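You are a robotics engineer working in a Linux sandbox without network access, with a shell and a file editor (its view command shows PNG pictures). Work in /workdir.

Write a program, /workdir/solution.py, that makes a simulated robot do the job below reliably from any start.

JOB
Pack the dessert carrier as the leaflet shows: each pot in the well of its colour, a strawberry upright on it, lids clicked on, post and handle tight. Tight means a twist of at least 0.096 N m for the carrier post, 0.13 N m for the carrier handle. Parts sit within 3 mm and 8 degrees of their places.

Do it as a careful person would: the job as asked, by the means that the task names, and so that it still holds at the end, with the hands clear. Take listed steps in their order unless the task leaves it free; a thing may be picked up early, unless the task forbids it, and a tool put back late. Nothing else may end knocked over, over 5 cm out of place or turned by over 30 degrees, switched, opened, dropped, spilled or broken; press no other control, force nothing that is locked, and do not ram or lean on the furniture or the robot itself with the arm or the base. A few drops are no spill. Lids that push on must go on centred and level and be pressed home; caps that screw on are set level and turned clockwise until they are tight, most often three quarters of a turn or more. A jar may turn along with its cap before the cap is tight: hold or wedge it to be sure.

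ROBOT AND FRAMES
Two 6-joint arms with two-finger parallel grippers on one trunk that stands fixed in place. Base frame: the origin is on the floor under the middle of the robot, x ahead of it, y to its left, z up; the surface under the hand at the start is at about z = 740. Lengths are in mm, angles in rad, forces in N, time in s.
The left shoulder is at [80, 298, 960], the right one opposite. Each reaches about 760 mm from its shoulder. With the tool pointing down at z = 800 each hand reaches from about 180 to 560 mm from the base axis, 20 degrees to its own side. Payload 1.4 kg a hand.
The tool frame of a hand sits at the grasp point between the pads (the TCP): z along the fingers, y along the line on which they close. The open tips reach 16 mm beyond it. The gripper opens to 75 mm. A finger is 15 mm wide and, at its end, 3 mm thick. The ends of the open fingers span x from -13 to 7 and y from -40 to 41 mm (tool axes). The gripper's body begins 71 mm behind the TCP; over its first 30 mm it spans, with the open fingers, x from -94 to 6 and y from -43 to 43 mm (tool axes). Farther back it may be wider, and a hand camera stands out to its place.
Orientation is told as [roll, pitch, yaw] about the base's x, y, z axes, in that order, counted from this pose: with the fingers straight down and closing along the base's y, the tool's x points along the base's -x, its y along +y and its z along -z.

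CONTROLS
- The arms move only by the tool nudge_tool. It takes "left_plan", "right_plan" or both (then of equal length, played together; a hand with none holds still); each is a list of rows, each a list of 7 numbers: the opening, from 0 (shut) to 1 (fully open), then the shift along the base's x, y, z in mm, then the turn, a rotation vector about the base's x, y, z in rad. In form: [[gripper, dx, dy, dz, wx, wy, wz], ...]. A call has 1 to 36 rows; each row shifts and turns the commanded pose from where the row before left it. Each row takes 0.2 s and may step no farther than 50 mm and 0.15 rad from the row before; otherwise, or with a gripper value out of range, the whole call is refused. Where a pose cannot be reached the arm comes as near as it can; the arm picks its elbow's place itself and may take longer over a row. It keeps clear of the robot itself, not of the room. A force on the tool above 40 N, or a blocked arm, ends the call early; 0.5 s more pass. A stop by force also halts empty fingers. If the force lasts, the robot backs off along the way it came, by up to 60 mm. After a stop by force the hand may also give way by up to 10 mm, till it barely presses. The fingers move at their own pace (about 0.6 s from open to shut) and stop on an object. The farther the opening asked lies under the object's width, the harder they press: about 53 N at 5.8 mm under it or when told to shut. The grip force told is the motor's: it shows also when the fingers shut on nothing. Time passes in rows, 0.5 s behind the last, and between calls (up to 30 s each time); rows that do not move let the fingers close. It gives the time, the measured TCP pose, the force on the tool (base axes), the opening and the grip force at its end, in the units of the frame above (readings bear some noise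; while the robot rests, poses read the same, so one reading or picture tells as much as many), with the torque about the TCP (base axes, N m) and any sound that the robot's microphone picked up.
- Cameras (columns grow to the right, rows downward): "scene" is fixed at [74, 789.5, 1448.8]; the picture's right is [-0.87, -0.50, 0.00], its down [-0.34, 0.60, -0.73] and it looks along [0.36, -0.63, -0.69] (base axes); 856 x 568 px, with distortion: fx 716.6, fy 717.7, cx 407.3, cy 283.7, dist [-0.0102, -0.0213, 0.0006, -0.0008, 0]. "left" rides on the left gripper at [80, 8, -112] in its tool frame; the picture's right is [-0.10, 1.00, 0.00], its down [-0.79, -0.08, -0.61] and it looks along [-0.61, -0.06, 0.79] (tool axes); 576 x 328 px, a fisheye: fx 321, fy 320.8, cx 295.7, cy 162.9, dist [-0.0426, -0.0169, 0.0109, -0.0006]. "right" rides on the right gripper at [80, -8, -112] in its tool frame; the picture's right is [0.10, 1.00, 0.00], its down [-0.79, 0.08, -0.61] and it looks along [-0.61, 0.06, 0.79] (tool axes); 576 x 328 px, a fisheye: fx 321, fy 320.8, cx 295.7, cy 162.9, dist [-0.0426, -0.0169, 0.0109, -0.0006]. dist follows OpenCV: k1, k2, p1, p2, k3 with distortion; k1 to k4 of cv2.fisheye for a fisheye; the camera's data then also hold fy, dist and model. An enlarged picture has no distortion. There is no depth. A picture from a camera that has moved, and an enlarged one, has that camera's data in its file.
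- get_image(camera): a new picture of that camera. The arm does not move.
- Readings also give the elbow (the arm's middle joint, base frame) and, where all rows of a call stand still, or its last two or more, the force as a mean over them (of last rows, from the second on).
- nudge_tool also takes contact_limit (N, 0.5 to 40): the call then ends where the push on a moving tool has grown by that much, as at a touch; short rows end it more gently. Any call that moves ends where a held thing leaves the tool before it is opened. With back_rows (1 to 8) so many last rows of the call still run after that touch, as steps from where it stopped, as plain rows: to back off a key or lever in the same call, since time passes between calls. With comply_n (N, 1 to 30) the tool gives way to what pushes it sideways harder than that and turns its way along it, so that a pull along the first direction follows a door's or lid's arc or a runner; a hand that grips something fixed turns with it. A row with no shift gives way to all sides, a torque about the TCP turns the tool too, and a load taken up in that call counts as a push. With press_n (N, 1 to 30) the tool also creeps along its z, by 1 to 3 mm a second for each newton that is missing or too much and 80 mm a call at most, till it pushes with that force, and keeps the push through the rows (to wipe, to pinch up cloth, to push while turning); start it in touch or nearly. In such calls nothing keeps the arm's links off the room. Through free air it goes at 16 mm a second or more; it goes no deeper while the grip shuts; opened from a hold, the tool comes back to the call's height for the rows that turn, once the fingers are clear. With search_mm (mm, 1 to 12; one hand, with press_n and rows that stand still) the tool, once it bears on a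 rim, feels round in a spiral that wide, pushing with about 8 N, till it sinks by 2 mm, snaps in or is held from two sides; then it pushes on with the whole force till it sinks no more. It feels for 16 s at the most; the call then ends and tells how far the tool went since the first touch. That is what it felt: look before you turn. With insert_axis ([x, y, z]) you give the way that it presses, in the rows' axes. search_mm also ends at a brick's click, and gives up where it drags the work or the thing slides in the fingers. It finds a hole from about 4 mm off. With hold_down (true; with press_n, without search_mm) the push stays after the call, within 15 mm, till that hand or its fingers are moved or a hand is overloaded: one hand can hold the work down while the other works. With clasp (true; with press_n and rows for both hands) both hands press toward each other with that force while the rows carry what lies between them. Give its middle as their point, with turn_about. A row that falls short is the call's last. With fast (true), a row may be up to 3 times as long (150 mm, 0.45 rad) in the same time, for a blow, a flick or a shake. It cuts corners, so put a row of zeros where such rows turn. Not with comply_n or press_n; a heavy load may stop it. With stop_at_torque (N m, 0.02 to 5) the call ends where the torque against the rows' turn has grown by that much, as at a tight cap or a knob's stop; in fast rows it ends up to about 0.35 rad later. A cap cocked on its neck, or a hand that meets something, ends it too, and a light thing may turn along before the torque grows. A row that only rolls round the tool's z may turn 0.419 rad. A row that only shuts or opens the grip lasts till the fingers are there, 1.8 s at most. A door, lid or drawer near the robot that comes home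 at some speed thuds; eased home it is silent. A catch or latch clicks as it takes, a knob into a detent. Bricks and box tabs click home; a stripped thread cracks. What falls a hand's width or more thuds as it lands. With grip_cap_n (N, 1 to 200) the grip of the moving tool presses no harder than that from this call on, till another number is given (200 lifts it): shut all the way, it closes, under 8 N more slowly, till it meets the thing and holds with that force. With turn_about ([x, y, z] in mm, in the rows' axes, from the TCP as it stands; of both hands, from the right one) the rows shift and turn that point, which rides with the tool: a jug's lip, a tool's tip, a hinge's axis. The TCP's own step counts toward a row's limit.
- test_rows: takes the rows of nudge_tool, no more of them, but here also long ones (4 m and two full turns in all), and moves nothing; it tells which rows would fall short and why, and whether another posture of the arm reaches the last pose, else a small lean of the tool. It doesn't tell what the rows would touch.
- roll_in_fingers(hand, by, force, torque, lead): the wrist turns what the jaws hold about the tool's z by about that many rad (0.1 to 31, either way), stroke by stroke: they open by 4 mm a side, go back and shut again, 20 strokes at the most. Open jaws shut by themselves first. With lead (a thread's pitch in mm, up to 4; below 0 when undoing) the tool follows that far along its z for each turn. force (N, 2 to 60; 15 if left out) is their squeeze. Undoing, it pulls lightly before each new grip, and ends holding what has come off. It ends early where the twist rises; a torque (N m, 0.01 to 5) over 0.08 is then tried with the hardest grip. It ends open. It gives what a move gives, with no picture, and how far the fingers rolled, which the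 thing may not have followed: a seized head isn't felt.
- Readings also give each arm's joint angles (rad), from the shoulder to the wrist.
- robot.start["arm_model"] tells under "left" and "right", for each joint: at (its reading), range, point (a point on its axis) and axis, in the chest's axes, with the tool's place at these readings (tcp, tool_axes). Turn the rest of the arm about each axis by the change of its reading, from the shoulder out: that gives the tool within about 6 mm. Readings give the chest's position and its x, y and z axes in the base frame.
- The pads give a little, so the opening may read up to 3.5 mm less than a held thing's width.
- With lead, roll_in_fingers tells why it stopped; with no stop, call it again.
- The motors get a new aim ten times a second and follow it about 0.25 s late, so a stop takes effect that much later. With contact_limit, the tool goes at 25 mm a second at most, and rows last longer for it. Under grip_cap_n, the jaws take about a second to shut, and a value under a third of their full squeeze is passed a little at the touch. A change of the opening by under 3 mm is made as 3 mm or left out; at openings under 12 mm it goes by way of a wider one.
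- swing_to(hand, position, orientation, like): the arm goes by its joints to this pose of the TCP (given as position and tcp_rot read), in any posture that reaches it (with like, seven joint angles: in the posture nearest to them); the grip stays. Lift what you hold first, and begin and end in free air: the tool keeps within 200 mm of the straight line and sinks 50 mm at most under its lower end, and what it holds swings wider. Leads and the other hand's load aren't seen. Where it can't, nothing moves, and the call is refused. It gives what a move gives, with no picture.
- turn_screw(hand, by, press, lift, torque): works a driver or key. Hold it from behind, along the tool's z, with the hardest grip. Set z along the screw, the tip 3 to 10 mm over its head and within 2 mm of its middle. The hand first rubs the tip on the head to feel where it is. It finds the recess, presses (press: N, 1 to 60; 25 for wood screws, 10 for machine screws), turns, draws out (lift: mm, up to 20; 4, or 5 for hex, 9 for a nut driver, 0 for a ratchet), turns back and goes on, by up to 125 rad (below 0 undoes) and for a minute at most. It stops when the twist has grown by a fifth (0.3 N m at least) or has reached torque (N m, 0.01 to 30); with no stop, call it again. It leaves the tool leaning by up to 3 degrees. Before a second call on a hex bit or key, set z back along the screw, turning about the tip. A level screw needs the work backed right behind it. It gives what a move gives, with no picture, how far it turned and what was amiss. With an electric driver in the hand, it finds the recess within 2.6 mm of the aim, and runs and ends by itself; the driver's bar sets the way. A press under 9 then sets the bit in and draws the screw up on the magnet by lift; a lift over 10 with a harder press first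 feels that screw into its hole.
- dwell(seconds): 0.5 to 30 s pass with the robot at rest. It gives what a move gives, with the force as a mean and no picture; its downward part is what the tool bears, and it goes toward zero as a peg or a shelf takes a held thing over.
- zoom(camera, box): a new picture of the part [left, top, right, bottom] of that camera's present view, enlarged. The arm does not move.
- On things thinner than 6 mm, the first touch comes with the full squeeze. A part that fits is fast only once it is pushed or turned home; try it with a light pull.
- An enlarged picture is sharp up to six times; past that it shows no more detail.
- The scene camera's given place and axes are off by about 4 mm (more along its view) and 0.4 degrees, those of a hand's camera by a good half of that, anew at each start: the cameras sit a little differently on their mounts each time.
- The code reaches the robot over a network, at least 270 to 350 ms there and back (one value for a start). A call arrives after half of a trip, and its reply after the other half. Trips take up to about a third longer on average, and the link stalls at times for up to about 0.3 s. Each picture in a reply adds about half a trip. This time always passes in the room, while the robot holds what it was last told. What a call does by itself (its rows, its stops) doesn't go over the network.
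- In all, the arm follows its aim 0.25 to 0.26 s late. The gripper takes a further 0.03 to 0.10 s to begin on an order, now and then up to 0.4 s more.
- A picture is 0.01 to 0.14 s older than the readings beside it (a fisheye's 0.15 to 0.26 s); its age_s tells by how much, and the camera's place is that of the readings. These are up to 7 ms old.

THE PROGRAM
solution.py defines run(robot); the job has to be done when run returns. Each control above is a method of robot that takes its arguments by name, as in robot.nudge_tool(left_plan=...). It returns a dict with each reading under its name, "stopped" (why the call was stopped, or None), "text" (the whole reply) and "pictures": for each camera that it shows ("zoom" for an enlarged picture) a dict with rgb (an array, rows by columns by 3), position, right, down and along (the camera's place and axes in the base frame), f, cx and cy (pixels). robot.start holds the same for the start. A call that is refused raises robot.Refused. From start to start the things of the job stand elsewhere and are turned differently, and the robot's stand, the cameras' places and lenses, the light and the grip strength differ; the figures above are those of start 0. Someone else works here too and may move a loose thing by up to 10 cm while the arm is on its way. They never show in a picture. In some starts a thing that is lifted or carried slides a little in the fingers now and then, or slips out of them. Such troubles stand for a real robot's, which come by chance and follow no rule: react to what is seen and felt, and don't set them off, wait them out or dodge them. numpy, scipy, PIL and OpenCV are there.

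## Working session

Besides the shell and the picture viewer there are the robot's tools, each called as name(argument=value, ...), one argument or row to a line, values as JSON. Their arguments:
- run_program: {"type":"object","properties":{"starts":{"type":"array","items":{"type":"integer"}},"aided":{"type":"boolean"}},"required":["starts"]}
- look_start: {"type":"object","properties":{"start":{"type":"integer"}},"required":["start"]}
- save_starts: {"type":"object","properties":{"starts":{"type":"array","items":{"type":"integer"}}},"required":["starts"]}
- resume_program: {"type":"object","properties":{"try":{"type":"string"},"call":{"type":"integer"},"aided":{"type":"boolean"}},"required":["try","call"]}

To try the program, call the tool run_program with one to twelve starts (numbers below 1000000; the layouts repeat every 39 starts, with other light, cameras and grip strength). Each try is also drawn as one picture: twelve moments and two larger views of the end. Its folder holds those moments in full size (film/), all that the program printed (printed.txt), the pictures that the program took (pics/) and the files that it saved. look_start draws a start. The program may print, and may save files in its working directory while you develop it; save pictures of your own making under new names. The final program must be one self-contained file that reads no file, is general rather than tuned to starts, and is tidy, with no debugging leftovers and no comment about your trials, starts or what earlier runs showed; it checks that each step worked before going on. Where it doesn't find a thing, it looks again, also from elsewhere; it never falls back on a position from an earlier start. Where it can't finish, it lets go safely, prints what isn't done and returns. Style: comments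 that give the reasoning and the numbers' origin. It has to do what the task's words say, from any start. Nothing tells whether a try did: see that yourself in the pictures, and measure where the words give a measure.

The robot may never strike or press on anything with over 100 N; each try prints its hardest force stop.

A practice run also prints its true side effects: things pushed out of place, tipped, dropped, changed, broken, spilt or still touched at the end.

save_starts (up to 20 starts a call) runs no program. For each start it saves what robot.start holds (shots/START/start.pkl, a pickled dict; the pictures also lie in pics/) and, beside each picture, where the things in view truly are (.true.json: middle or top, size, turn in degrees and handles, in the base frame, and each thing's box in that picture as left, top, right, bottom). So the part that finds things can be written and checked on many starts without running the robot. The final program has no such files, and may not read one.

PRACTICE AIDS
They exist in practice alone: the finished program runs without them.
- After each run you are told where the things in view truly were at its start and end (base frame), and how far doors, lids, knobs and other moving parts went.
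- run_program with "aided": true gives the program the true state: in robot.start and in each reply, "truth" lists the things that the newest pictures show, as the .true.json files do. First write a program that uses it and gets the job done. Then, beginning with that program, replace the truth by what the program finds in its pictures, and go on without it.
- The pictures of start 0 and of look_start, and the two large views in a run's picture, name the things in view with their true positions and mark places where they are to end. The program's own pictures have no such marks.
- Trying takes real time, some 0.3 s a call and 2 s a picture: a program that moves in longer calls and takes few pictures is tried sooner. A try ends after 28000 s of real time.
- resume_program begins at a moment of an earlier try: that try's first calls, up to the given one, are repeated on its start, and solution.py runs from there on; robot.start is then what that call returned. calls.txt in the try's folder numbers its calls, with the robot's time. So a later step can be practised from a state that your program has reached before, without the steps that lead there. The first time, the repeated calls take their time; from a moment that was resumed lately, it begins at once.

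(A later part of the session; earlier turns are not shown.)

View /workdir/v/a.png

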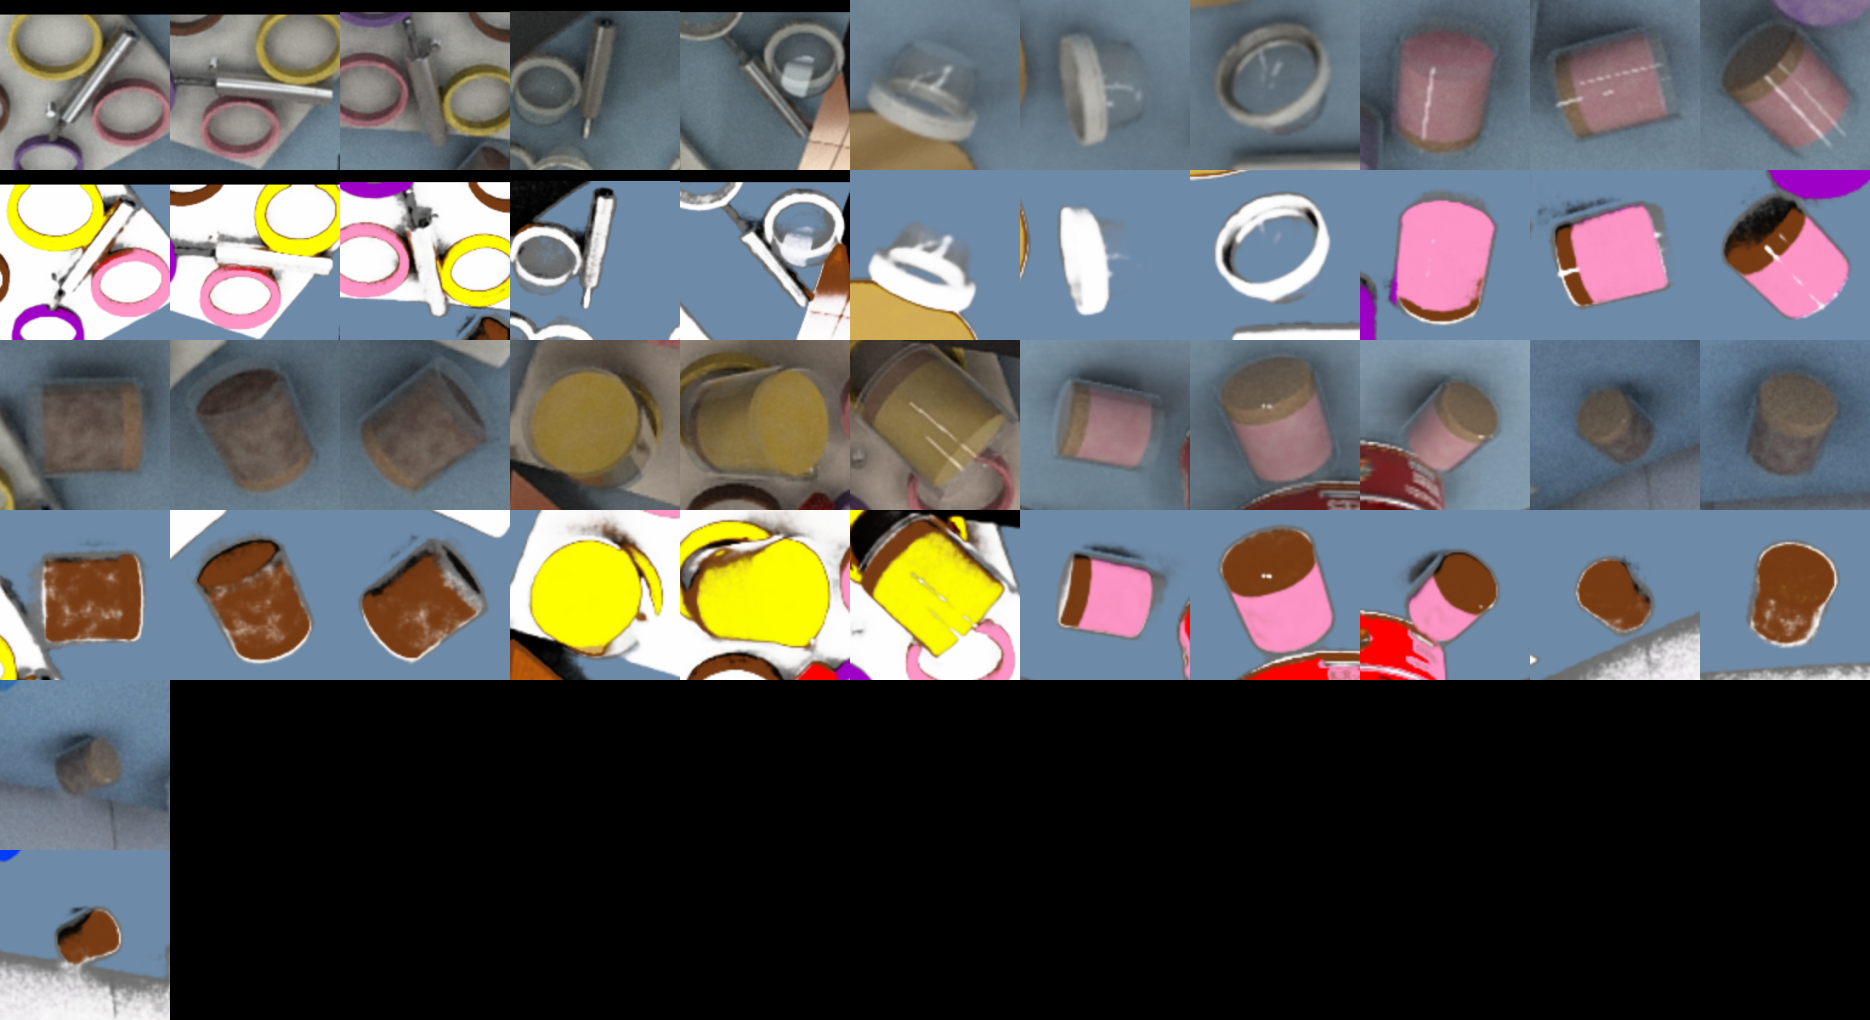

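```bash
cd /workdir && wc -l src/*.py && cat src/a_geom.py src/b_vision.py
```

```text
    80 src/a_geom.py
   278 src/b_vision.py
   392 src/c_arm.py
   192 src/d_things.py
   276 src/e_world.py
   533 src/f_hands.py
   321 src/g_job.py
    72 src/h_run.py
  2144 total
import functools
import itertools
from typing import NamedTuple

import cv2
import numpy as np
from scipy.ndimage import gaussian_filter1d, map_coordinates
from scipy.optimize import least_squares
from scipy.spatial.transform import Rotation

TABLE = 740.0
UP = np.array([0.0, 0.0, 1.0])
DOWN_AXES = np.diag([-1.0, 1.0, -1.0])  # tool axes at roll = pitch = yaw = 0


# ------------------------------------------------------------------ geometry

def rot(vector):
    return cv2.Rodrigues(np.asarray(vector, float))[0]


def rotvec(matrix):
    return Rotation.from_matrix(matrix).as_rotvec()


def pose(position=(0, 0, 0), axes=None):
    out = np.eye(4)
    out[:3, 3] = position
    if axes is not None:
        out[:3, :3] = axes
    return out


def inv(frame):
    return pose(-frame[:3, :3].T @ frame[:3, 3], frame[:3, :3].T)


def apply(frame, points):
    return np.asarray(points, float) @ frame[:3, :3].T + frame[:3, 3]


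def nudged(frame, step):
    """The frame shifted by step[:3] and turned by step[3:] about its own origin, in outer axes."""
    return pose(frame[:3, 3] + step[:3], rot(step[3:]) @ frame[:3, :3])


def shifted(frame, shift):
    return pose(frame[:3, 3] + shift, frame[:3, :3])


def gap(frame, origin):
    """The step that takes origin to frame."""
    return np.r_[frame[:3, 3] - origin[:3, 3], rotvec(frame[:3, :3] @ origin[:3, :3].T)]


def upright(x, y, z=TABLE, yaw=0.0):
    return pose((x, y, z), rot(yaw * UP))


def yaw_of(frame):
    return np.arctan2(frame[1, 0], frame[0, 0])


def hand_axes(yaw, lean=0.0):
    """Tool axes: yaw about the vertical; lean > 0 points the fingers away from the camera."""
    return rot(yaw * UP) @ rot([0, -lean, 0]) @ DOWN_AXES


def wrap(angle, period=2 * np.pi):
    return (angle + period / 2) % period - period / 2


def norm(vector):
    return np.linalg.norm(vector, axis=-1)


def heading(angle):
    return np.array([np.cos(angle), np.sin(angle), 0.0])


# -------------------------------------------------------------------- colour

# Colours relative to the table top's, which cancels each camera's cast and exposure:
# (log R/G, log B/G, least and greatest log brightness, spread of the first two).
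PALETTE = {
    "table": [(0.0, 0.0, -0.55, 0.2, 0.035)],
    "white": [(0.19, -0.15, -0.15, 0.5, 0.04)],
    "black": [(0.18, -0.11, -2.2, -0.75, 0.06)],
    "grey": [(0.15, -0.07, -0.75, -0.35, 0.04)],
    "yellow": [(0.24, -0.72, -0.55, 0.25, 0.06), (0.22, -0.52, -0.35, 0.25, 0.055)],
    "pink": [(0.48, -0.04, -0.4, 0.3, 0.05), (0.60, 0.0, -0.5, 0.1, 0.05), (0.38, -0.04, -0.3, 0.25, 0.04)],
    "purple": [(0.28, 0.18, -0.55, 0.1, 0.06), (0.42, 0.38, -0.8, -0.1, 0.07)],
    "brown": [(0.36, -0.23, -0.75, -0.2, 0.06), (0.56, -0.36, -1.3, -0.45, 0.07)],
    "red": [(1.2, -0.12, -1.6, -0.6, 0.17)],
    "blue": [(-0.48, 0.29, -0.9, -0.1, 0.09)],
    "wood": [(0.34, -0.48, -0.4, 0.15, 0.04)],
    "green": [(-0.06, -0.29, -0.4, 0.15, 0.045)],
    "floor": [(0.68, -0.38, -0.45, 0.1, 0.06)],
}
FLAVOURS = ("yellow", "pink", "purple", "brown")
DARK = 8.0  # added before taking logarithms, so that the grain in dark pixels stays small


def log_colour(rgb, table):
    level = np.log(rgb + DARK) - np.log(table + DARK)
    return np.stack([level[..., 0] - level[..., 1], level[..., 2] - level[..., 1], level.mean(-1)])


class View:
    """A picture with its lens, its colour classes and the camera's pose (x right, y down, z along)."""

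    def __init__(self, picture, frame):
        self.picture, self.frame = picture, frame
        self.rgb = picture["rgb"]
        self.height, self.width = self.rgb.shape[:2]
        self.hidden = np.zeros((self.height, self.width), np.uint8)
        self.classes, self.table = {}, None

    def pixels(self, points):
        """Where points, given in the camera's frame, appear."""
        lens, (x, y, z) = self.picture, np.moveaxis(points, -1, 0)
        k = lens.get("dist")
        if lens.get("model") == "fisheye":
            radius = np.maximum(np.hypot(x, y), 1e-9)
            angle = np.minimum(np.arctan2(radius, z), 1.5)
            scale = angle * np.polyval([k[3], k[2], k[1], k[0], 1], angle ** 2) / radius
            u, v = x * scale, y * scale
        else:
            u, v = x / np.maximum(z, 1), y / np.maximum(z, 1)
            if k is not None:
                r2 = np.minimum(u * u + v * v, 1.5)
                scale = np.polyval([k[4], k[1], k[0], 1], r2)
                u, v = (u * scale + 2 * k[2] * u * v + k[3] * (r2 + 2 * u * u),
                        v * scale + 2 * k[3] * u * v + k[2] * (r2 + 2 * v * v))
        return np.stack([lens["cx"] + lens["f"] * u, lens["cy"] + lens.get("fy", lens["f"]) * v], -1)

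    def project(self, points):
        return self.pixels(apply(inv(self.frame), points))

    def visible(self, uv):
        u, v = np.moveaxis(np.rint(uv).astype(int), -1, 0)
        inside = (u >= 2) & (v >= 2) & (u < self.width - 2) & (v < self.height - 2)
        return inside & (self.hidden[v.clip(0, self.height - 1), u.clip(0, self.width - 1)] == 0)

    def colours(self, uv):
        return np.stack([map_coordinates(self.rgb[..., c], [uv[..., 1], uv[..., 0]], float, 1, "nearest")
                         for c in range(3)], -1)

    def classify(self, table=None):
        """Find the table's colour (near an earlier one, if given) and share each pixel among the classes."""
        smooth = cv2.GaussianBlur(self.rgb.astype(np.float32), (0, 0), 0.6)
        few = smooth[::3, ::3][self.hidden[::3, ::3] == 0]
        if table is None:  # the table is the commonest colour that is bluer than it is red
            blue = few[(few[:, 2] > 1.06 * few[:, 0]) & (few[:, 2] < 1.8 * few[:, 0]) & (few[:, 1] > few[:, 0])
                       & (few[:, 1] > 60)]
            table = np.median(blue if len(blue) > 50 else few, axis=0)
        for spread in (0.08, 0.05):
            u, v, level = log_colour(few, table)
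            same = few[(np.hypot(u, v) < spread) & (abs(level) < 0.5)]
            if len(same) > 400:
                same = same[same[:, 1] >= np.percentile(same[:, 1], 25)]  # without the shadows
                table = np.median(same, axis=0)
        self.table, colour = table, log_colour(smooth, table).astype(np.float32)
        scores = {}
        for name, kinds in PALETTE.items():
            best = np.full(self.hidden.shape, 1e3, np.float32)
            for u, v, low, high, spread in kinds:
                shades = [(u, v, low, high)]
                for level in np.arange(high, low, -0.1):  # bright shades are clipped in overexposed pictures
                    rgb = (table + DARK) * np.exp(np.array([u, 0, v]) - (u + v) / 3 + level) - DARK
                    if rgb.max() > 255 and (rgb.min() < 215 or name in ("table", "white")):
                        clipped = log_colour(np.minimum(rgb, 255), table)
                        shades.append((*clipped, clipped[2]))
                for a, b, low, high in np.float32(shades):
                    hue = ((colour[0] - a) ** 2 + (colour[1] - b) ** 2) / np.float32(spread ** 2)
                    best = np.minimum(best, hue + 100 * (colour[2] - colour[2].clip(low, high)) ** 2)
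            scores[name] = 1 / (1 + best / 4) ** 4
        total = sum(scores.values()) + 1e-4
        self.classes = {name: (255 * score / total).astype(np.uint8) for name, score in scores.items()}
        return self

    def share(self, names, uv):
        """How far the colour at some pixels is one of the named ones, from 0 to 1."""
        image, maps = sum(self.classes[name] for name in names), uv.reshape(-1, *uv.shape[-2:]).astype(np.float32)
        return cv2.remap(image, maps, None, cv2.INTER_LINEAR).reshape(uv.shape[:-1]) / np.float32(255)


# ------------------------------------------------------------------ outlines

RING = np.linspace(0, 2 * np.pi, 72, endpoint=False)


def lathe(profile, at=(0, 0, 0)):
    """Points on the circles (radius, height) of a turned shape."""
    return np.vstack([np.c_[r * np.cos(RING), r * np.sin(RING), np.full(len(RING), z)] for r, z in profile]) + at


def rounded_box(half, radius, at):
    arc = np.linspace(0, np.pi / 2, 4)
    corner = np.array([[np.cos(a) * np.cos(b), np.cos(a) * np.sin(b), np.sin(a)] for a in arc for b in arc])
    corner = corner * radius + np.array(half) - radius
    return np.vstack([corner * sign for sign in itertools.product((1, -1), repeat=3)]) + at


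def seen_from(eye, points, target):
    """Pinhole picture of points from eye, looking at target; its axes are right-handed like a camera's."""
    along = (target - eye) / norm(target - eye)
    right = np.cross([0.31, 0.9, 0.13], along)
    right /= norm(right)
    rays = points - eye
    flat = np.c_[rays @ right, rays @ np.cross(along, right)]
    return (1000 * flat / np.maximum(rays @ along, 1)[:, None]).astype(np.float32)


def within(polygon, points, margin=0.0):
    """Which points lie inside a convex polygon, or less than margin outside it."""
    hull = cv2.convexHull(polygon)[:, 0]
    edge = np.roll(hull, -1, axis=0) - hull
    normal = np.c_[edge[:, 1], -edge[:, 0]] / np.maximum(norm(edge), 1e-9)[:, None]
    return ((points @ normal.T - (hull * normal).sum(1)) < margin).all(1)


class Body:
    """A convex piece of a thing; its silhouette has the colours `inside` on one side, `outside` on the other.

    Where it is `faint`, a mere step in shade counts as an edge too, if less. With no colours
    given, it is a mirror that looks darker than what lies behind it.
    """

    def __init__(self, points, inside=None, outside=None, count=60, faint=False):
        self.points, self.inside, self.outside, self.count, self.faint = points, inside, outside, count, faint

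    def outline(self, eye):
        """Points on the silhouette and directions along it (clockwise in the picture)."""
        flat = seen_from(eye, self.points, self.points.mean(0))
        first = cv2.convexHull(flat, returnPoints=False)[:, 0]
        second = np.roll(first, -1)
        length = norm(flat[second] - flat[first])
        ends = np.cumsum(length)
        marks = (np.arange(self.count) + 0.5) * ends[-1] / self.count
        k = np.searchsorted(ends, marks)
        step = self.points[second[k]] - self.points[first[k]]
        return self.points[second[k]] - step * ((ends[k] - marks) / length[k])[:, None], step

    def covers(self, eye, points, margin=8.0):
        target = self.points.mean(0)
        return within(seen_from(eye, self.points, target), seen_from(eye, points, target), margin)


class Hole(Body):
    """What shows through a stack of circles; `inside` is the colour seen through them."""

    def outline(self, eye):
        circles = self.points.reshape(-1, len(RING), 3)
        flat = seen_from(eye, self.points, self.points.mean(0)).reshape(len(circles), -1, 2)
        points, steps = [], []
        for k, circle in enumerate(circles):
            keep = np.arange(len(RING)) % max(1, len(RING) // self.count) == 0
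            for other in set(range(len(circles))) - {k}:
                keep &= within(flat[other], flat[k])
            turn = np.sign(cv2.contourArea(flat[k], oriented=True))
            points.append(circle[keep])
            steps.append(turn * (np.roll(circle, -1, axis=0) - np.roll(circle, 1, axis=0))[keep])
        return np.vstack(points), np.vstack(steps)


def find_edges(view, uv, normal, body, reach):
    """Along each outward normal: the offset of the step between the body's colours, and how clear it is."""
    pace = 0.5 if reach < 10 else 1.0
    side = int(round(2.0 / pace))
    offsets = np.arange(-reach - 3, reach + 3 + pace / 2, pace)
    line = uv[:, None] + normal[:, None] * offsets[None, :, None]
    along = normal[:, None, ::-1] * [-1, 1]
    lines = np.stack([line - along, line, line + along])
    colours = view.colours(lines).mean(0)
    if body.inside or body.outside:
        inner = view.share(body.inside, lines).mean(0) if body.inside else None
        outer = view.share(body.outside, lines).mean(0) if body.outside else None
        inner, outer = 1 - outer if inner is None else inner, 1 - inner if outer is None else outer
        if body.faint:
            inner, outer = (inner, np.maximum(outer, 0.4)) if body.inside else (np.maximum(inner, 0.4), outer)
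        step = np.roll(inner, side, axis=1) * np.roll(outer, -side, axis=1)
    else:
        level = np.log(colours.mean(-1) + DARK)
        step = np.clip(5 * (np.roll(level, -side, axis=1) - np.roll(level, side, axis=1)), 0, 1)
    change = gaussian_filter1d(colours, 0.6 / pace, axis=1, order=1) / pace
    slope = norm(change) / view.table.mean()
    score = step * np.minimum(slope, 0.08) * np.exp(-0.5 * (offsets / reach) ** 2) * (abs(offsets) <= reach)
    row, k = np.arange(len(uv)), score.argmax(1).clip(3, len(offsets) - 4)
    clear = step[row, k] * (slope[row, k] > 0.02)
    # The edge lies where the colour changes fastest from the one side's to the other's.
    far = (k + 2 * side).clip(0, len(offsets) - 1), (k - 2 * side).clip(0, len(offsets) - 1)
    rate = (change * (colours[row, far[0]] - colours[row, far[1]])[:, None]).sum(-1)
    for _ in range(side + 1):
        k = (k + np.argmax([rate[row, k - 1], rate[row, k], rate[row, k + 1]], axis=0) - 1).clip(1, len(offsets) - 2)
    before, peak, after = rate[row, k - 1], rate[row, k], rate[row, k + 1]
    found = offsets[k] + pace * np.clip(0.5 * (before - after) / np.minimum(before - 2 * peak + after, -1e-6), -1, 1)
    return found, clear * view.visible(uv + normal * found[:, None])


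class Fit:
    """Moves a model until its outlines lie on the pictures' edges.

    place(x) lists (view, the thing's pose in the camera's frame, bodies, screens); screens are
    bodies in the thing's frame that hide what lies behind them. x stays near zero within `spread`.
    """

    def __init__(self, place, spread, reaches=(10, 5, 3, 2)):
        self.place, self.x, spread = place, np.zeros(len(spread)), np.array(spread, float)
        self.support, self.count, self.score, self.cover = 0.0, 0, -np.inf, np.diag(spread ** 2)
        for reach in reaches:
            self.measure(reach)
            if sum(len(seen[1]) for seen in self.seen) < 6:
                return
            clear = np.concatenate([seen[4] for seen in self.seen])
            for scale in (reach / 2, reach / 4, max(0.5, reach / 6)):
                miss = self.misses(self.x)
                slopes = np.stack([(self.misses(self.x + 1e-3 * d) - miss) * 1e3 for d in np.diag(spread)], 1)
                # Neighbouring edge points err alike, so each counts as if it were good to 1.5 px only.
                weight = clear / (1 + (miss / scale) ** 2) ** 2 / 1.5 ** 2
                normal = slopes.T * weight @ slopes + np.eye(len(spread))
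                self.x -= spread * np.linalg.solve(normal, slopes.T @ (weight * miss) + self.x / spread)
        self.cover = np.linalg.inv(normal) * np.outer(spread, spread)
        miss = self.misses(self.x)
        self.count = int((abs(miss) < 1.3).sum())
        self.support = self.count / max(self.expected, 1)
        # For weighing rival fits: close edges count for it, missing ones and a far stray from the start against it.
        self.score = np.exp(-miss ** 2 / 2).sum() - 0.3 * self.expected - 0.3 * ((self.x / spread) ** 2).sum()

    def measure(self, reach):
        self.seen, self.expected = [], 0
        for index, (view, frame, bodies, screens) in enumerate(self.place(self.x)):
            eye = inv(frame)[:3, 3]
            for body in bodies:
                points, steps = body.outline(eye)
                if not len(points):
                    continue
                uv = view.pixels(apply(frame, points))
                along = view.pixels(apply(frame, points + 0.01 * steps / norm(steps)[:, None])) - uv
                normal = along[:, ::-1] * [1, -1] / np.maximum(norm(along), 1e-9)[:, None]
                keep = view.visible(uv)
                for screen in screens:
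                    if screen is not body:
                        keep &= ~screen.covers(eye, points)
                self.expected += keep.sum()
                if keep.any():
                    points, uv, normal = points[keep], uv[keep], normal[keep]
                    found, clear = find_edges(view, uv, normal, body, reach)
                    good = clear > 0.25
                    self.seen.append((index, points[good], (uv + normal * found[:, None])[good], normal[good],
                                      clear[good]))

    def misses(self, x):
        placed = self.place(x)
        return np.concatenate([((placed[i][0].pixels(apply(placed[i][1], points)) - uv) * normal).sum(1)
                               for i, points, uv, normal, _ in self.seen])
```

```bash
cd /workdir && cat src/c_arm.py
```

```text
# ---------------------------------------------------------------------- arms

# Link lengths as robot.start["arm_model"] gives them, with all joints at zero.
SHOULDER_OUT, UPPER_ARM, FOREARM, ELBOW_KINK, WRIST = 20.0, 264.0, 252.24, 0.2402, 74.0
TCP_FROM_WRIST = np.array([44.0, 0.0, 166.3])
JOINTS = [0, 1, 3, 4, 5, 6]  # of the seven readings; the third is fixed
YAW, SHOULDER, ELBOW, PITCH, SWING, ROLL = range(6)
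STIFFNESS = np.array([80.0, 80.0, 80.0, 10.0, 10.0, 10.0])  # N m/rad, from the sag under a known load
OPEN = 75.0

# The true hand is not where it is read. Its error is modelled by joint offsets, joint sag per N m
# and a shift and tilt of the arm's foot; these are their expected sizes.
ERROR_SPREAD = np.array([0.04] * 6 + [0.004, 0.004, 0.012, 0.012] + [3.0] * 3 + [0.012] * 3)

# A link trails its motor by the joint's play (rad; gravity takes it up in the loaded joints) and by a share
# of the motor's own lag. Both are fitted to pairs of pictures of the base, taken after moves in opposite ways.
PLAY, GIVE = 1e-3 * np.array([3.0, 0.2, 0, 0.4, 0.7, 0.3]), 0.046

# Friction and play leave a link behind its command by (1, load, way, way * |load|) times these, in rad.
LAG_GUESS = 1e-3 * np.array([[0, 0, 9.3, 0], [0, 0, 10.6, 1.7], [2, 0, 11.5, 0], [0, 0, 11, 0], [0, 0, 11, 0], [0, 0, 9.7, 0]])
LAG_SPREAD = 1e-3 * np.array([[1, 1, 2, 1], [4, 0.6, 4, 0.5], [4, 0.6, 4, 0.5], [3, 3, 4, 3], [3, 3, 4, 3], [2, 1, 4, 1]])


class Trouble(Exception):
    """A step did not work."""


def turns(axis, angles):
    return Rotation.from_rotvec(np.outer(np.ravel(angles), np.eye(3)[axis])).as_matrix().reshape(*np.shape(angles), 3, 3)


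def finger(width, side):
    """The corners of a finger's tip, middle and root sections (x from, x to, thickness, z), from its silhouette."""
    sections = ((-4.6, 6.9, 2.9, 15.7), (-26, 6.5, 7.8, -10.5), (-46, 7, 22, -45), (-62, 7, 26, -50), (-66, 7, 26, -66))
    return np.array([[(x, side * (width / 2 + y), z) for x in (back, front) for y in (0.15, thick)]
                     for back, front, thick, z in sections])


def hand_screens(width):
    """What the hand hides from its own camera."""
    pieces = [Body(np.vstack(finger(width, side)[k:k + n]), ("black", "grey"), count=40)
              for side in (1, -1) for k, n in ((0, 2), (1, 2), (2, 3))]
    return pieces + [Body(rounded_box((51, 56, 20), 1, (-42, 0, -81)), None)]


class Arm:
    """One arm: its kinematics, its calibration and moves that make up for joint friction."""

    def __init__(self, robot, name):
        self.robot, self.name, self.side = robot, name, 1 if name == "right" else -1
        model = robot.start["arm_model"][name]
        self.stops = np.array(model["range"])[JOINTS] + [0.005, -0.005]
        self.limits = self.stops + [0.035, -0.035]
        self.limits[ELBOW, 0] = 0.55  # short of the straight arm, where small steps need great joint moves
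        self.root = np.array([*model["point"][0][:2], robot.start["chest position"][2]])
        self.errors, self.sightings = np.zeros(len(ERROR_SPREAD)), []
        self.lags, self.lag_model = [[] for _ in JOINTS], LAG_GUESS.copy()
        self.snapped, self.way, self.bias = False, np.zeros(6), np.zeros(6)
        self.q = self.command = np.array(robot.start[name + "_joint angles"])[JOINTS]
        self.read(robot.start)
        self.aimed = self.forward(self.motors)  # the robot's commanded pose
        self.opening, self.table, self.held, self.parked = min(self.width, OPEN), None, None, False
        self.mount = inv(self.forward(self.q)) @ camera_pose(robot.start["pictures"][name])

    # -- kinematics

    def forward(self, q):
        """The tool's pose for joint angles, as the robot reckons it."""
        q = np.moveaxis(np.asarray(q, float), -1, 0)
        upper, fore, pitch = q[1], q[1] + q[2] - ELBOW_KINK, q[1] + q[2] + q[3]
        out = SHOULDER_OUT + UPPER_ARM * np.sin(upper) + FOREARM * np.sin(fore) + WRIST * np.sin(pitch)
        up = UPPER_ARM * np.cos(upper) + FOREARM * np.cos(fore) + WRIST * np.cos(pitch)
        yaw = self.side * q[0]
        frame = np.zeros((*np.shape(out), 4, 4))
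        frame[..., :3, :3] = (turns(2, yaw) @ turns(1, pitch) @ turns(0, self.side * (q[4] - np.pi / 2))
                              @ turns(2, self.side * q[5]))
        wrist = self.root + np.stack([out * np.cos(yaw), out * np.sin(yaw), up], -1)
        frame[..., :3, 3], frame[..., 3, 3] = wrist + frame[..., :3, :3] @ TCP_FROM_WRIST, 1
        return frame

    def wrist_angles(self, yaw, axes):
        local = turns(2, -yaw) @ axes
        return (np.arctan2(-local[..., 0, 2], -local[..., 2, 2]) + np.pi,
                np.pi / 2 - self.side * np.arcsin(local[..., 1, 2].clip(-1, 1)),
                self.side * np.arctan2(local[..., 1, 0], local[..., 1, 1]))

    def backward(self, frame):
        x, y, z = np.moveaxis(frame[..., :3, 3] - frame[..., :3, :3] @ TCP_FROM_WRIST - self.root, -1, 0)
        yaw = np.arctan2(y, x)
        pitch, swing, roll = self.wrist_angles(yaw, frame[..., :3, :3])
        out, up = np.hypot(x, y) - SHOULDER_OUT - WRIST * np.sin(pitch), z - WRIST * np.cos(pitch)
        bend = np.arccos(np.clip((out ** 2 + up ** 2 - UPPER_ARM ** 2 - FOREARM ** 2) / (2 * UPPER_ARM * FOREARM), -1, 1))
        upper = np.arctan2(out, up) - np.arctan2(FOREARM * np.sin(bend), UPPER_ARM + FOREARM * np.cos(bend))
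        return np.stack([self.side * yaw, upper, bend + ELBOW_KINK, pitch - upper - bend - ELBOW_KINK, swing, roll], -1)

    @staticmethod
    def loads(q):
        """Rough gravity torques (N m) on the joints, for links of about a kilogram each."""
        q = np.moveaxis(np.asarray(q, float), -1, 0)
        pitch = q[1] + q[2] + q[3]
        hand = np.sin(pitch) * (1.0 + 0.6 * np.sin(q[4]))
        elbow = 5.2 * np.sin(q[1] + q[2] - ELBOW_KINK) + hand
        return np.stack([0 * hand, 8.5 * np.sin(q[1]) + elbow, elbow, hand, 0.6 * np.cos(pitch) * np.cos(q[4]), 0 * hand], -1)

    def bends(self, q, errors):
        return errors[:6] + self.loads(q) * np.r_[0, errors[6:10], 0]

    def foot(self, errors):
        return nudged(pose(self.root), errors[10:]) @ pose(-self.root)

    def tool(self, q=None, errors=None):
        """Where the tool truly is."""
        q, errors = self.q if q is None else q, self.errors if errors is None else errors
        return self.foot(errors) @ self.forward(q + self.bends(q, errors))

    def solve(self, frame):
        """The joint readings at which the tool truly is at frame."""
        true = self.backward(inv(self.foot(self.errors)) @ frame)
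        return true - self.bends(true - self.bends(true, self.errors), self.errors)

    def room(self, q):
        """How far the joints are from their limits; negative where a pose is out of reach."""
        return np.minimum(q - self.limits[:, 0], self.limits[:, 1] - q).min(-1)

    def slopes(self, q, point=(0, 0, 0), model=None):
        """Shift of a point of the tool, and the tool's turn, per rad of each joint."""
        frames = (model or self.tool)(q + 1e-5 * np.vstack([np.zeros(6), np.eye(6)])) @ pose(point)
        return np.stack([gap(frame, frames[0]) for frame in frames[1:]], 1) / 1e-5

    # -- readings and rows

    def read(self, reply):
        """Blend the joint readings (good to 0.8 mrad) with the tool's (0.2 mm, 0.5 mrad)."""
        q = np.array(reply[self.name + "_joint angles"])[JOINTS]
        frame = pose(reply[self.name + "_position"],
                     Rotation.from_euler("xyz", reply[self.name + "_tcp_rot"]).as_matrix() @ DOWN_AXES)
        weight = np.array([4e-3] * 3 + [1.6] * 3)
        slopes = self.slopes(q, model=self.forward) * weight[:, None]
        q = q + np.linalg.solve(slopes.T @ slopes + np.eye(6), slopes.T @ (gap(frame, self.forward(q)) * weight))
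        self.motors = q - GIVE * (self.command - q).clip(-0.06, 0.06)
        self.q = self.q.clip(self.motors - PLAY, self.motors + PLAY)
        self.width, self.squeeze = reply[self.name + "_width"], reply[self.name + "_gripper_force"]
        self.force = np.array(reply.get(self.name + "_mean force", reply[self.name + "_force"]))
        self.torque = np.array(reply[self.name + "_torque"])
        self.reply, self.snapped = reply, self.snapped or "snap" in str(reply.get("heard"))

    def send(self, commands, still=2, **options):
        """Command a series of joint angles, one to a row; False if the robot stopped early."""
        # Rows are steps, so a pose that the robot can't take would leave all the later ones astray.
        path = np.vstack([self.command, commands])
        if self.room(path).min() < min(self.room(self.command), 0) - 0.1 or abs(np.diff(path, axis=0)).max() > 0.8:
            raise Trouble(f"the {self.name} arm can't go that way")
        commands, rows = np.clip(commands, *self.stops.T), []
        for frame in self.forward(commands):
            step = gap(frame, self.aimed)
            for parts in range(int(max(norm(step[:3]) / 49.5, norm(step[3:]) / 0.149)) + 1, 0, -1):
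                # The robot rounds each shift to 0.1 mm, which adds up over many rows unless the rest is carried on.
                step = gap(frame, self.aimed) / parts
                rows.append(np.r_[step[:3].round(1), step[3:].round(4)])
                self.aimed = nudged(self.aimed, rows[-1])
        rows = [[self.opening / OPEN, *map(float, row)] for row in rows + [np.zeros(6)] * still]
        self.command = commands[-1]
        for first in range(0, len(rows), 36):
            self.read(self.robot.nudge_tool(**{self.name + "_plan": rows[first:first + 36]}, **options))
            if self.reply["stopped"] or "short by" in self.reply["text"]:
                self.resync()
                return False
        return True

    def resync(self):
        """After a stop the robot's commanded pose is unknown: give it a known one, where the arm is."""
        reply = self.reply
        self.command, self.way, self.bias = self.q.copy(), np.zeros(6), np.zeros(6)
        frame = self.aimed = self.forward(self.q)
        angles = Rotation.from_matrix(frame[:3, :3] @ DOWN_AXES).as_euler("xyz")
        try:
            self.read(self.robot.swing_to(hand=self.name, position=frame[:3, 3].tolist(), orientation=angles.tolist(),
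                                          like=list(reply[self.name + "_joint angles"])))
        except self.robot.Refused:
            pass
        self.reply = reply

    # -- friction

    def lag_terms(self, q, way):
        load = self.loads(q)
        return np.stack([np.ones(6), load, way, way * abs(load)], -1)

    def lag(self, q, way):
        return (self.lag_terms(q, way) * self.lag_model).sum(1)

    def learn_lag(self, moved):
        """Refit the friction of the joints that have just slid to rest in free air."""
        terms = self.lag_terms(self.q, self.way)
        for k in np.flatnonzero(moved):
            lag = self.command[k] - self.q[k]
            if abs(lag - terms[k] @ self.lag_model[k]) < 0.025:
                self.lags[k] = self.lags[k][-40:] + [np.r_[terms[k] * LAG_SPREAD[k], lag - terms[k] @ LAG_GUESS[k]]]
                data = np.array(self.lags[k]) / 0.003
                change = np.linalg.solve(data[:, :4].T @ data[:, :4] + np.eye(4), data[:, :4].T @ data[:, 4])
                self.lag_model[k] = LAG_GUESS[k] + change * LAG_SPREAD[k]

    def follow(self, path, free=True, extra=0.0, **options):
        """Go through joint angles, each joint's command leading it by its friction, plus `extra`."""
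        commands, reached, slid, bias = [], self.q.copy(), np.zeros(6), self.bias
        for q, more in zip(path, np.broadcast_to(extra, np.shape(path))):
            moves = abs(q - reached) > 5e-4
            way = np.where(moves, np.sign(q - reached), self.way)
            slid = np.where(way == self.way, slid, 0) + abs(q - reached) * moves
            # A joint that goes on the way it came keeps, for a while, the lag that it was seen to have.
            bias = np.where(way == self.way, bias, 0) * np.exp(-abs(q - reached) / 0.3)
            self.way, reached = way, np.where(moves, q, reached)
            # A joint that is to stay is commanded to the middle of its friction, where it sticks best.
            commands.append(reached + self.lag(reached, way * (slid > 0)) + bias * (slid > 0) + more)
        before = self.q
        done = self.send(np.array(commands), **options)
        self.bias = bias * done
        if done:  # each link has been dragged along from where its joint last turned back
            self.q = (reached - self.way * slid).clip(self.motors - PLAY, self.motors + PLAY)
        if done and free:
            self.learn_lag(slid > 0.012)
            seen = (self.command - self.q - self.lag(self.q, self.way)).clip(-0.02, 0.02)
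            # Half of a slid joint's lag beyond the model is chance; that of a stuck joint is all real.
            stuck = abs(self.q - before) < 0.0015
            self.bias = np.where(slid > 0, np.where(stuck, np.where(seen * self.way > 0, seen, bias), (seen + bias) / 2), bias)
        return done

    def glide(self, *legs, speed=46.0, **options):
        """Follow lines of joint angles at up to `speed` mm a row, easing in and out of each."""
        steps = [self.q]
        for leg in legs:
            path = np.vstack([steps[-1], leg])
            frames = self.forward(path)
            turn = Rotation.from_matrix(frames[1:, :3, :3] @ frames[:-1, :3, :3].transpose(0, 2, 1)).magnitude()
            rows = np.r_[0, np.cumsum(np.maximum(norm(np.diff(frames[:, :3, 3], axis=0)) / speed, turn / 0.135) + 1e-9)]
            count = np.arange(int(rows[-1]) + 3 if rows[-1] > 0.01 else 1)
            marks = np.cumsum(np.minimum(np.minimum((count + 1) / 2, (len(count) - count) ** 1.5 / 6), 1))
            steps += list(np.stack([np.interp(marks * rows[-1] / marks[-1], rows, angle) for angle in path.T], 1))
        return self.follow(np.array(steps[1:]), **options)

    # -- moves

    def line(self, start, end):
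        """Joint angles along a straight line between two poses of the tool."""
        step = gap(end, start)
        shares = np.linspace(0, 1, int(max(norm(step[:3]) / 8, norm(step[3:]) / 0.05)) + 2)[1:]
        return self.solve(np.array([nudged(start, share * step) for share in shares]))

    def sweep(self, start, end):
        """Joint angles from one posture to another, with the hand kept level in between."""
        shares = np.linspace(0, 1, int(abs(end - start).max() / 0.04) + 2)[1:, None]
        path = start + shares * (end - start)
        axes = self.forward(path)[:, :3, :3]
        up = np.einsum("nij,nj->ni", axes, (1 - shares) * self.forward(start)[2, :3] + shares * axes[-1, 2])
        axes = Rotation.from_rotvec(np.cross(up / norm(up)[:, None], UP)).as_matrix() @ axes
        pitch, swing, roll = self.wrist_angles(self.side * path[:, YAW], axes)
        path[:, PITCH:] = np.c_[pitch - path[:, SHOULDER] - path[:, ELBOW], swing, roll]
        return path.clip(*(self.limits + [-0.03, 0.03]).T)

    def above(self, frame, height):
        """The pose raised to a height, and drawn in or pushed out until it is within reach."""
        if height <= frame[2, 3]:
            return frame
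        out = (frame[:3, 3] - self.root) * [1, 1, 0]
        shifts = [UP * (height - frame[2, 3]) * rise + out / norm(out) * reach
                  for rise in (1, 0.7, 0.4) for reach in sorted(range(-160, 100, 10), key=abs)]
        frames = np.array([shifted(frame, shift) for shift in shifts] + [frame])
        return frames[np.argmax(np.r_[self.room(self.solve(frames))[:-1] > 0, True])]

    def nearest(self, target, point=(0, 0, 0), tilt=0.02, height=0.3):
        """Joint angles that bring a point of the tool to its place at the target pose, moving few joints.

        The wrist's joints stop more exactly than the great ones, so they do the work as long as the
        tool's attitude stays within `tilt` and the point's height within `height`.
        """
        goal, weight = target @ pose(point), np.array([1, 1, 0.3 / height, 5, 5, 5])
        for joints in ([PITCH, SWING], [PITCH, SWING, ROLL], [SHOULDER, PITCH, SWING], [SHOULDER, PITCH, SWING, ROLL],
                       [YAW, SHOULDER, PITCH, SWING, ROLL], [SHOULDER, ELBOW, PITCH, SWING, ROLL]):
            q = self.q.copy()
            for _ in range(3):
                miss = gap(goal, self.tool(q) @ pose(point))
                q[joints] += np.linalg.lstsq(self.slopes(q, point)[:, joints] * weight[:, None], miss * weight, rcond=None)[0]
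            miss = gap(goal, self.tool(q) @ pose(point))
            if (norm(miss[:2]) < 0.3 and abs(miss[2]) < height and norm(miss[3:5]) < tilt and abs(miss[5]) < 0.04
                    and self.room(q) > -0.03):
                return q
        return self.solve(target)

    def settle(self, target, point=(0, 0, 0), within=0.8, tilt=0.02, height=2.5, tries=4):
        """Correct the pose until the point is within so many mm of its place; gives the remaining miss."""
        for left in range(tries, -1, -1):
            miss = gap(target @ pose(point), self.tool() @ pose(point))
            if left == 0 or (norm(miss[:2]) < within and abs(miss[2]) < height + 0.5 and norm(miss[3:5]) < 1.3 * tilt
                             and abs(miss[5]) < 0.06):
                return miss
            self.glide([self.nearest(target, point, tilt, height)], speed=8)

    def dipped(self, point, height):
        """The joint angles at which the shoulder alone has brought a point of the tool to a height."""
        q = self.q.copy()
        for _ in range(3):
            q[SHOULDER] += (height - apply(self.tool(q), point)[2]) / self.slopes(q, point)[2, SHOULDER]
        return q

    def aim(self, point, goal, within):
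        """Steer with the wrist until the shoulder alone will bring a point of the tool down onto a goal.

        Every joint that slides stops a millimetre or so off, so the last move is left to a single one.
        """
        for left in range(6, -1, -1):
            low = self.dipped(point, goal[2])
            miss, slopes = (goal - apply(self.tool(low), point))[:2], self.slopes(low, point)
            say("aim", miss)  # DEV
            if norm(miss) < within * (1.5 if left < 3 else 1) or not left:
                return
            wrist = slopes[:, [PITCH, SWING]]
            step = np.linalg.solve((wrist - np.outer(slopes[:, SHOULDER], wrist[2] / slopes[2, SHOULDER]))[:2], miss)
            q = self.q.copy()
            q[[PITCH, SWING]] += step * (abs(step) > 0.35 * abs(step).max())
            self.follow([q])

    def dip(self, point, height, force=0.0):
        """Bring a point of the tool to a height with the shoulder alone, or press with a force short of it."""
        q = self.dipped(point, height)
        path = np.linspace(self.q, q, 4)[1:]
        return self.follow(path, not force, np.outer([0, 0.5, 1], self.push(q, force, point)))

    def sunk(self, point, goal):
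        """Joint angles that take a point of the tool down to a goal; the wrist steers, so no great joint turns back."""
        q = self.q.copy()
        for _ in range(3):
            miss, slopes = goal - apply(self.tool(q), point), self.slopes(q, point)
            q += np.linalg.solve(slopes, [0, 0, miss[2], 0, 0, 0]) * [0, 1, 1, 1, 0, 0]
            q[[PITCH, SWING]] += np.linalg.solve(slopes[:2, [PITCH, SWING]], miss[:2])
        return q

    def push(self, q, force, point):
        """What to add to a command so that a point of the tool presses down with a force."""
        return -self.slopes(q, point)[2] / 1000 * force / STIFFNESS

    def grip(self, opening, force=200.0):
        """Move the fingers, pressing with no more than `force`."""
        self.opening = float(np.clip(opening, 0, OPEN))
        self.send([self.command], still=0, grip_cap_n=force)
        for _ in range(6):
            before = self.width
            if abs(self.width - self.opening) < 2:
                break
            self.send([self.command], still=0)
            if abs(self.width - before) < 0.5 and self.squeeze > 0.3 * min(force, 10):
                break

    def rest(self):
        """Take the friction's lead out of the command, so that nothing pulls on what the hand touches."""
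        return self.follow([self.q], free=False, still=0)

    # -- the camera

    def look(self):
        picture = self.robot.get_image(camera=self.name)["pictures"][self.name]
        view = View(picture, self.tool() @ self.mount)
        view.arm, view.q, view.opening = self, self.q.copy(), self.width
        self.mask(view)
        self.table = view.classify(self.table).table
        return view

    def mask(self, view):
        view.hidden[:] = 0
        for body in hand_screens(view.opening):
            outline = view.pixels(apply(inv(self.mount), body.outline(self.mount[:3, 3])[0]))
            cv2.fillPoly(view.hidden, [np.rint(outline).astype(np.int32)], 1)
        view.hidden = cv2.dilate(view.hidden, np.ones((7, 7), np.uint8))

    def calibrate_mount(self, views):
        """Find where the camera sits on the hand from the outline of the open fingers."""
        screens = hand_screens(OPEN)
        edges, rest = [screens[k] for k in (0, 1, 3, 4)], Body(rounded_box((60, 80, 25), 1, (-50, 0, -67)), None)
        for view in views:
            view.hidden[:] = 0
        fit = Fit(lambda x: [(view, inv(nudged(self.mount, x)), edges, edges + [rest]) for view in views],
                  [2.5] * 3 + [0.003] * 3, (12, 6, 3, 2))
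        if fit.support > 0.5:
            self.mount = nudged(self.mount, fit.x)
        for view in views:
            self.mask(view)


def camera_pose(picture):
    return pose(picture["position"],
                Rotation.from_matrix(np.array([picture["right"], picture["down"], picture["along"]]).T).as_matrix())
```

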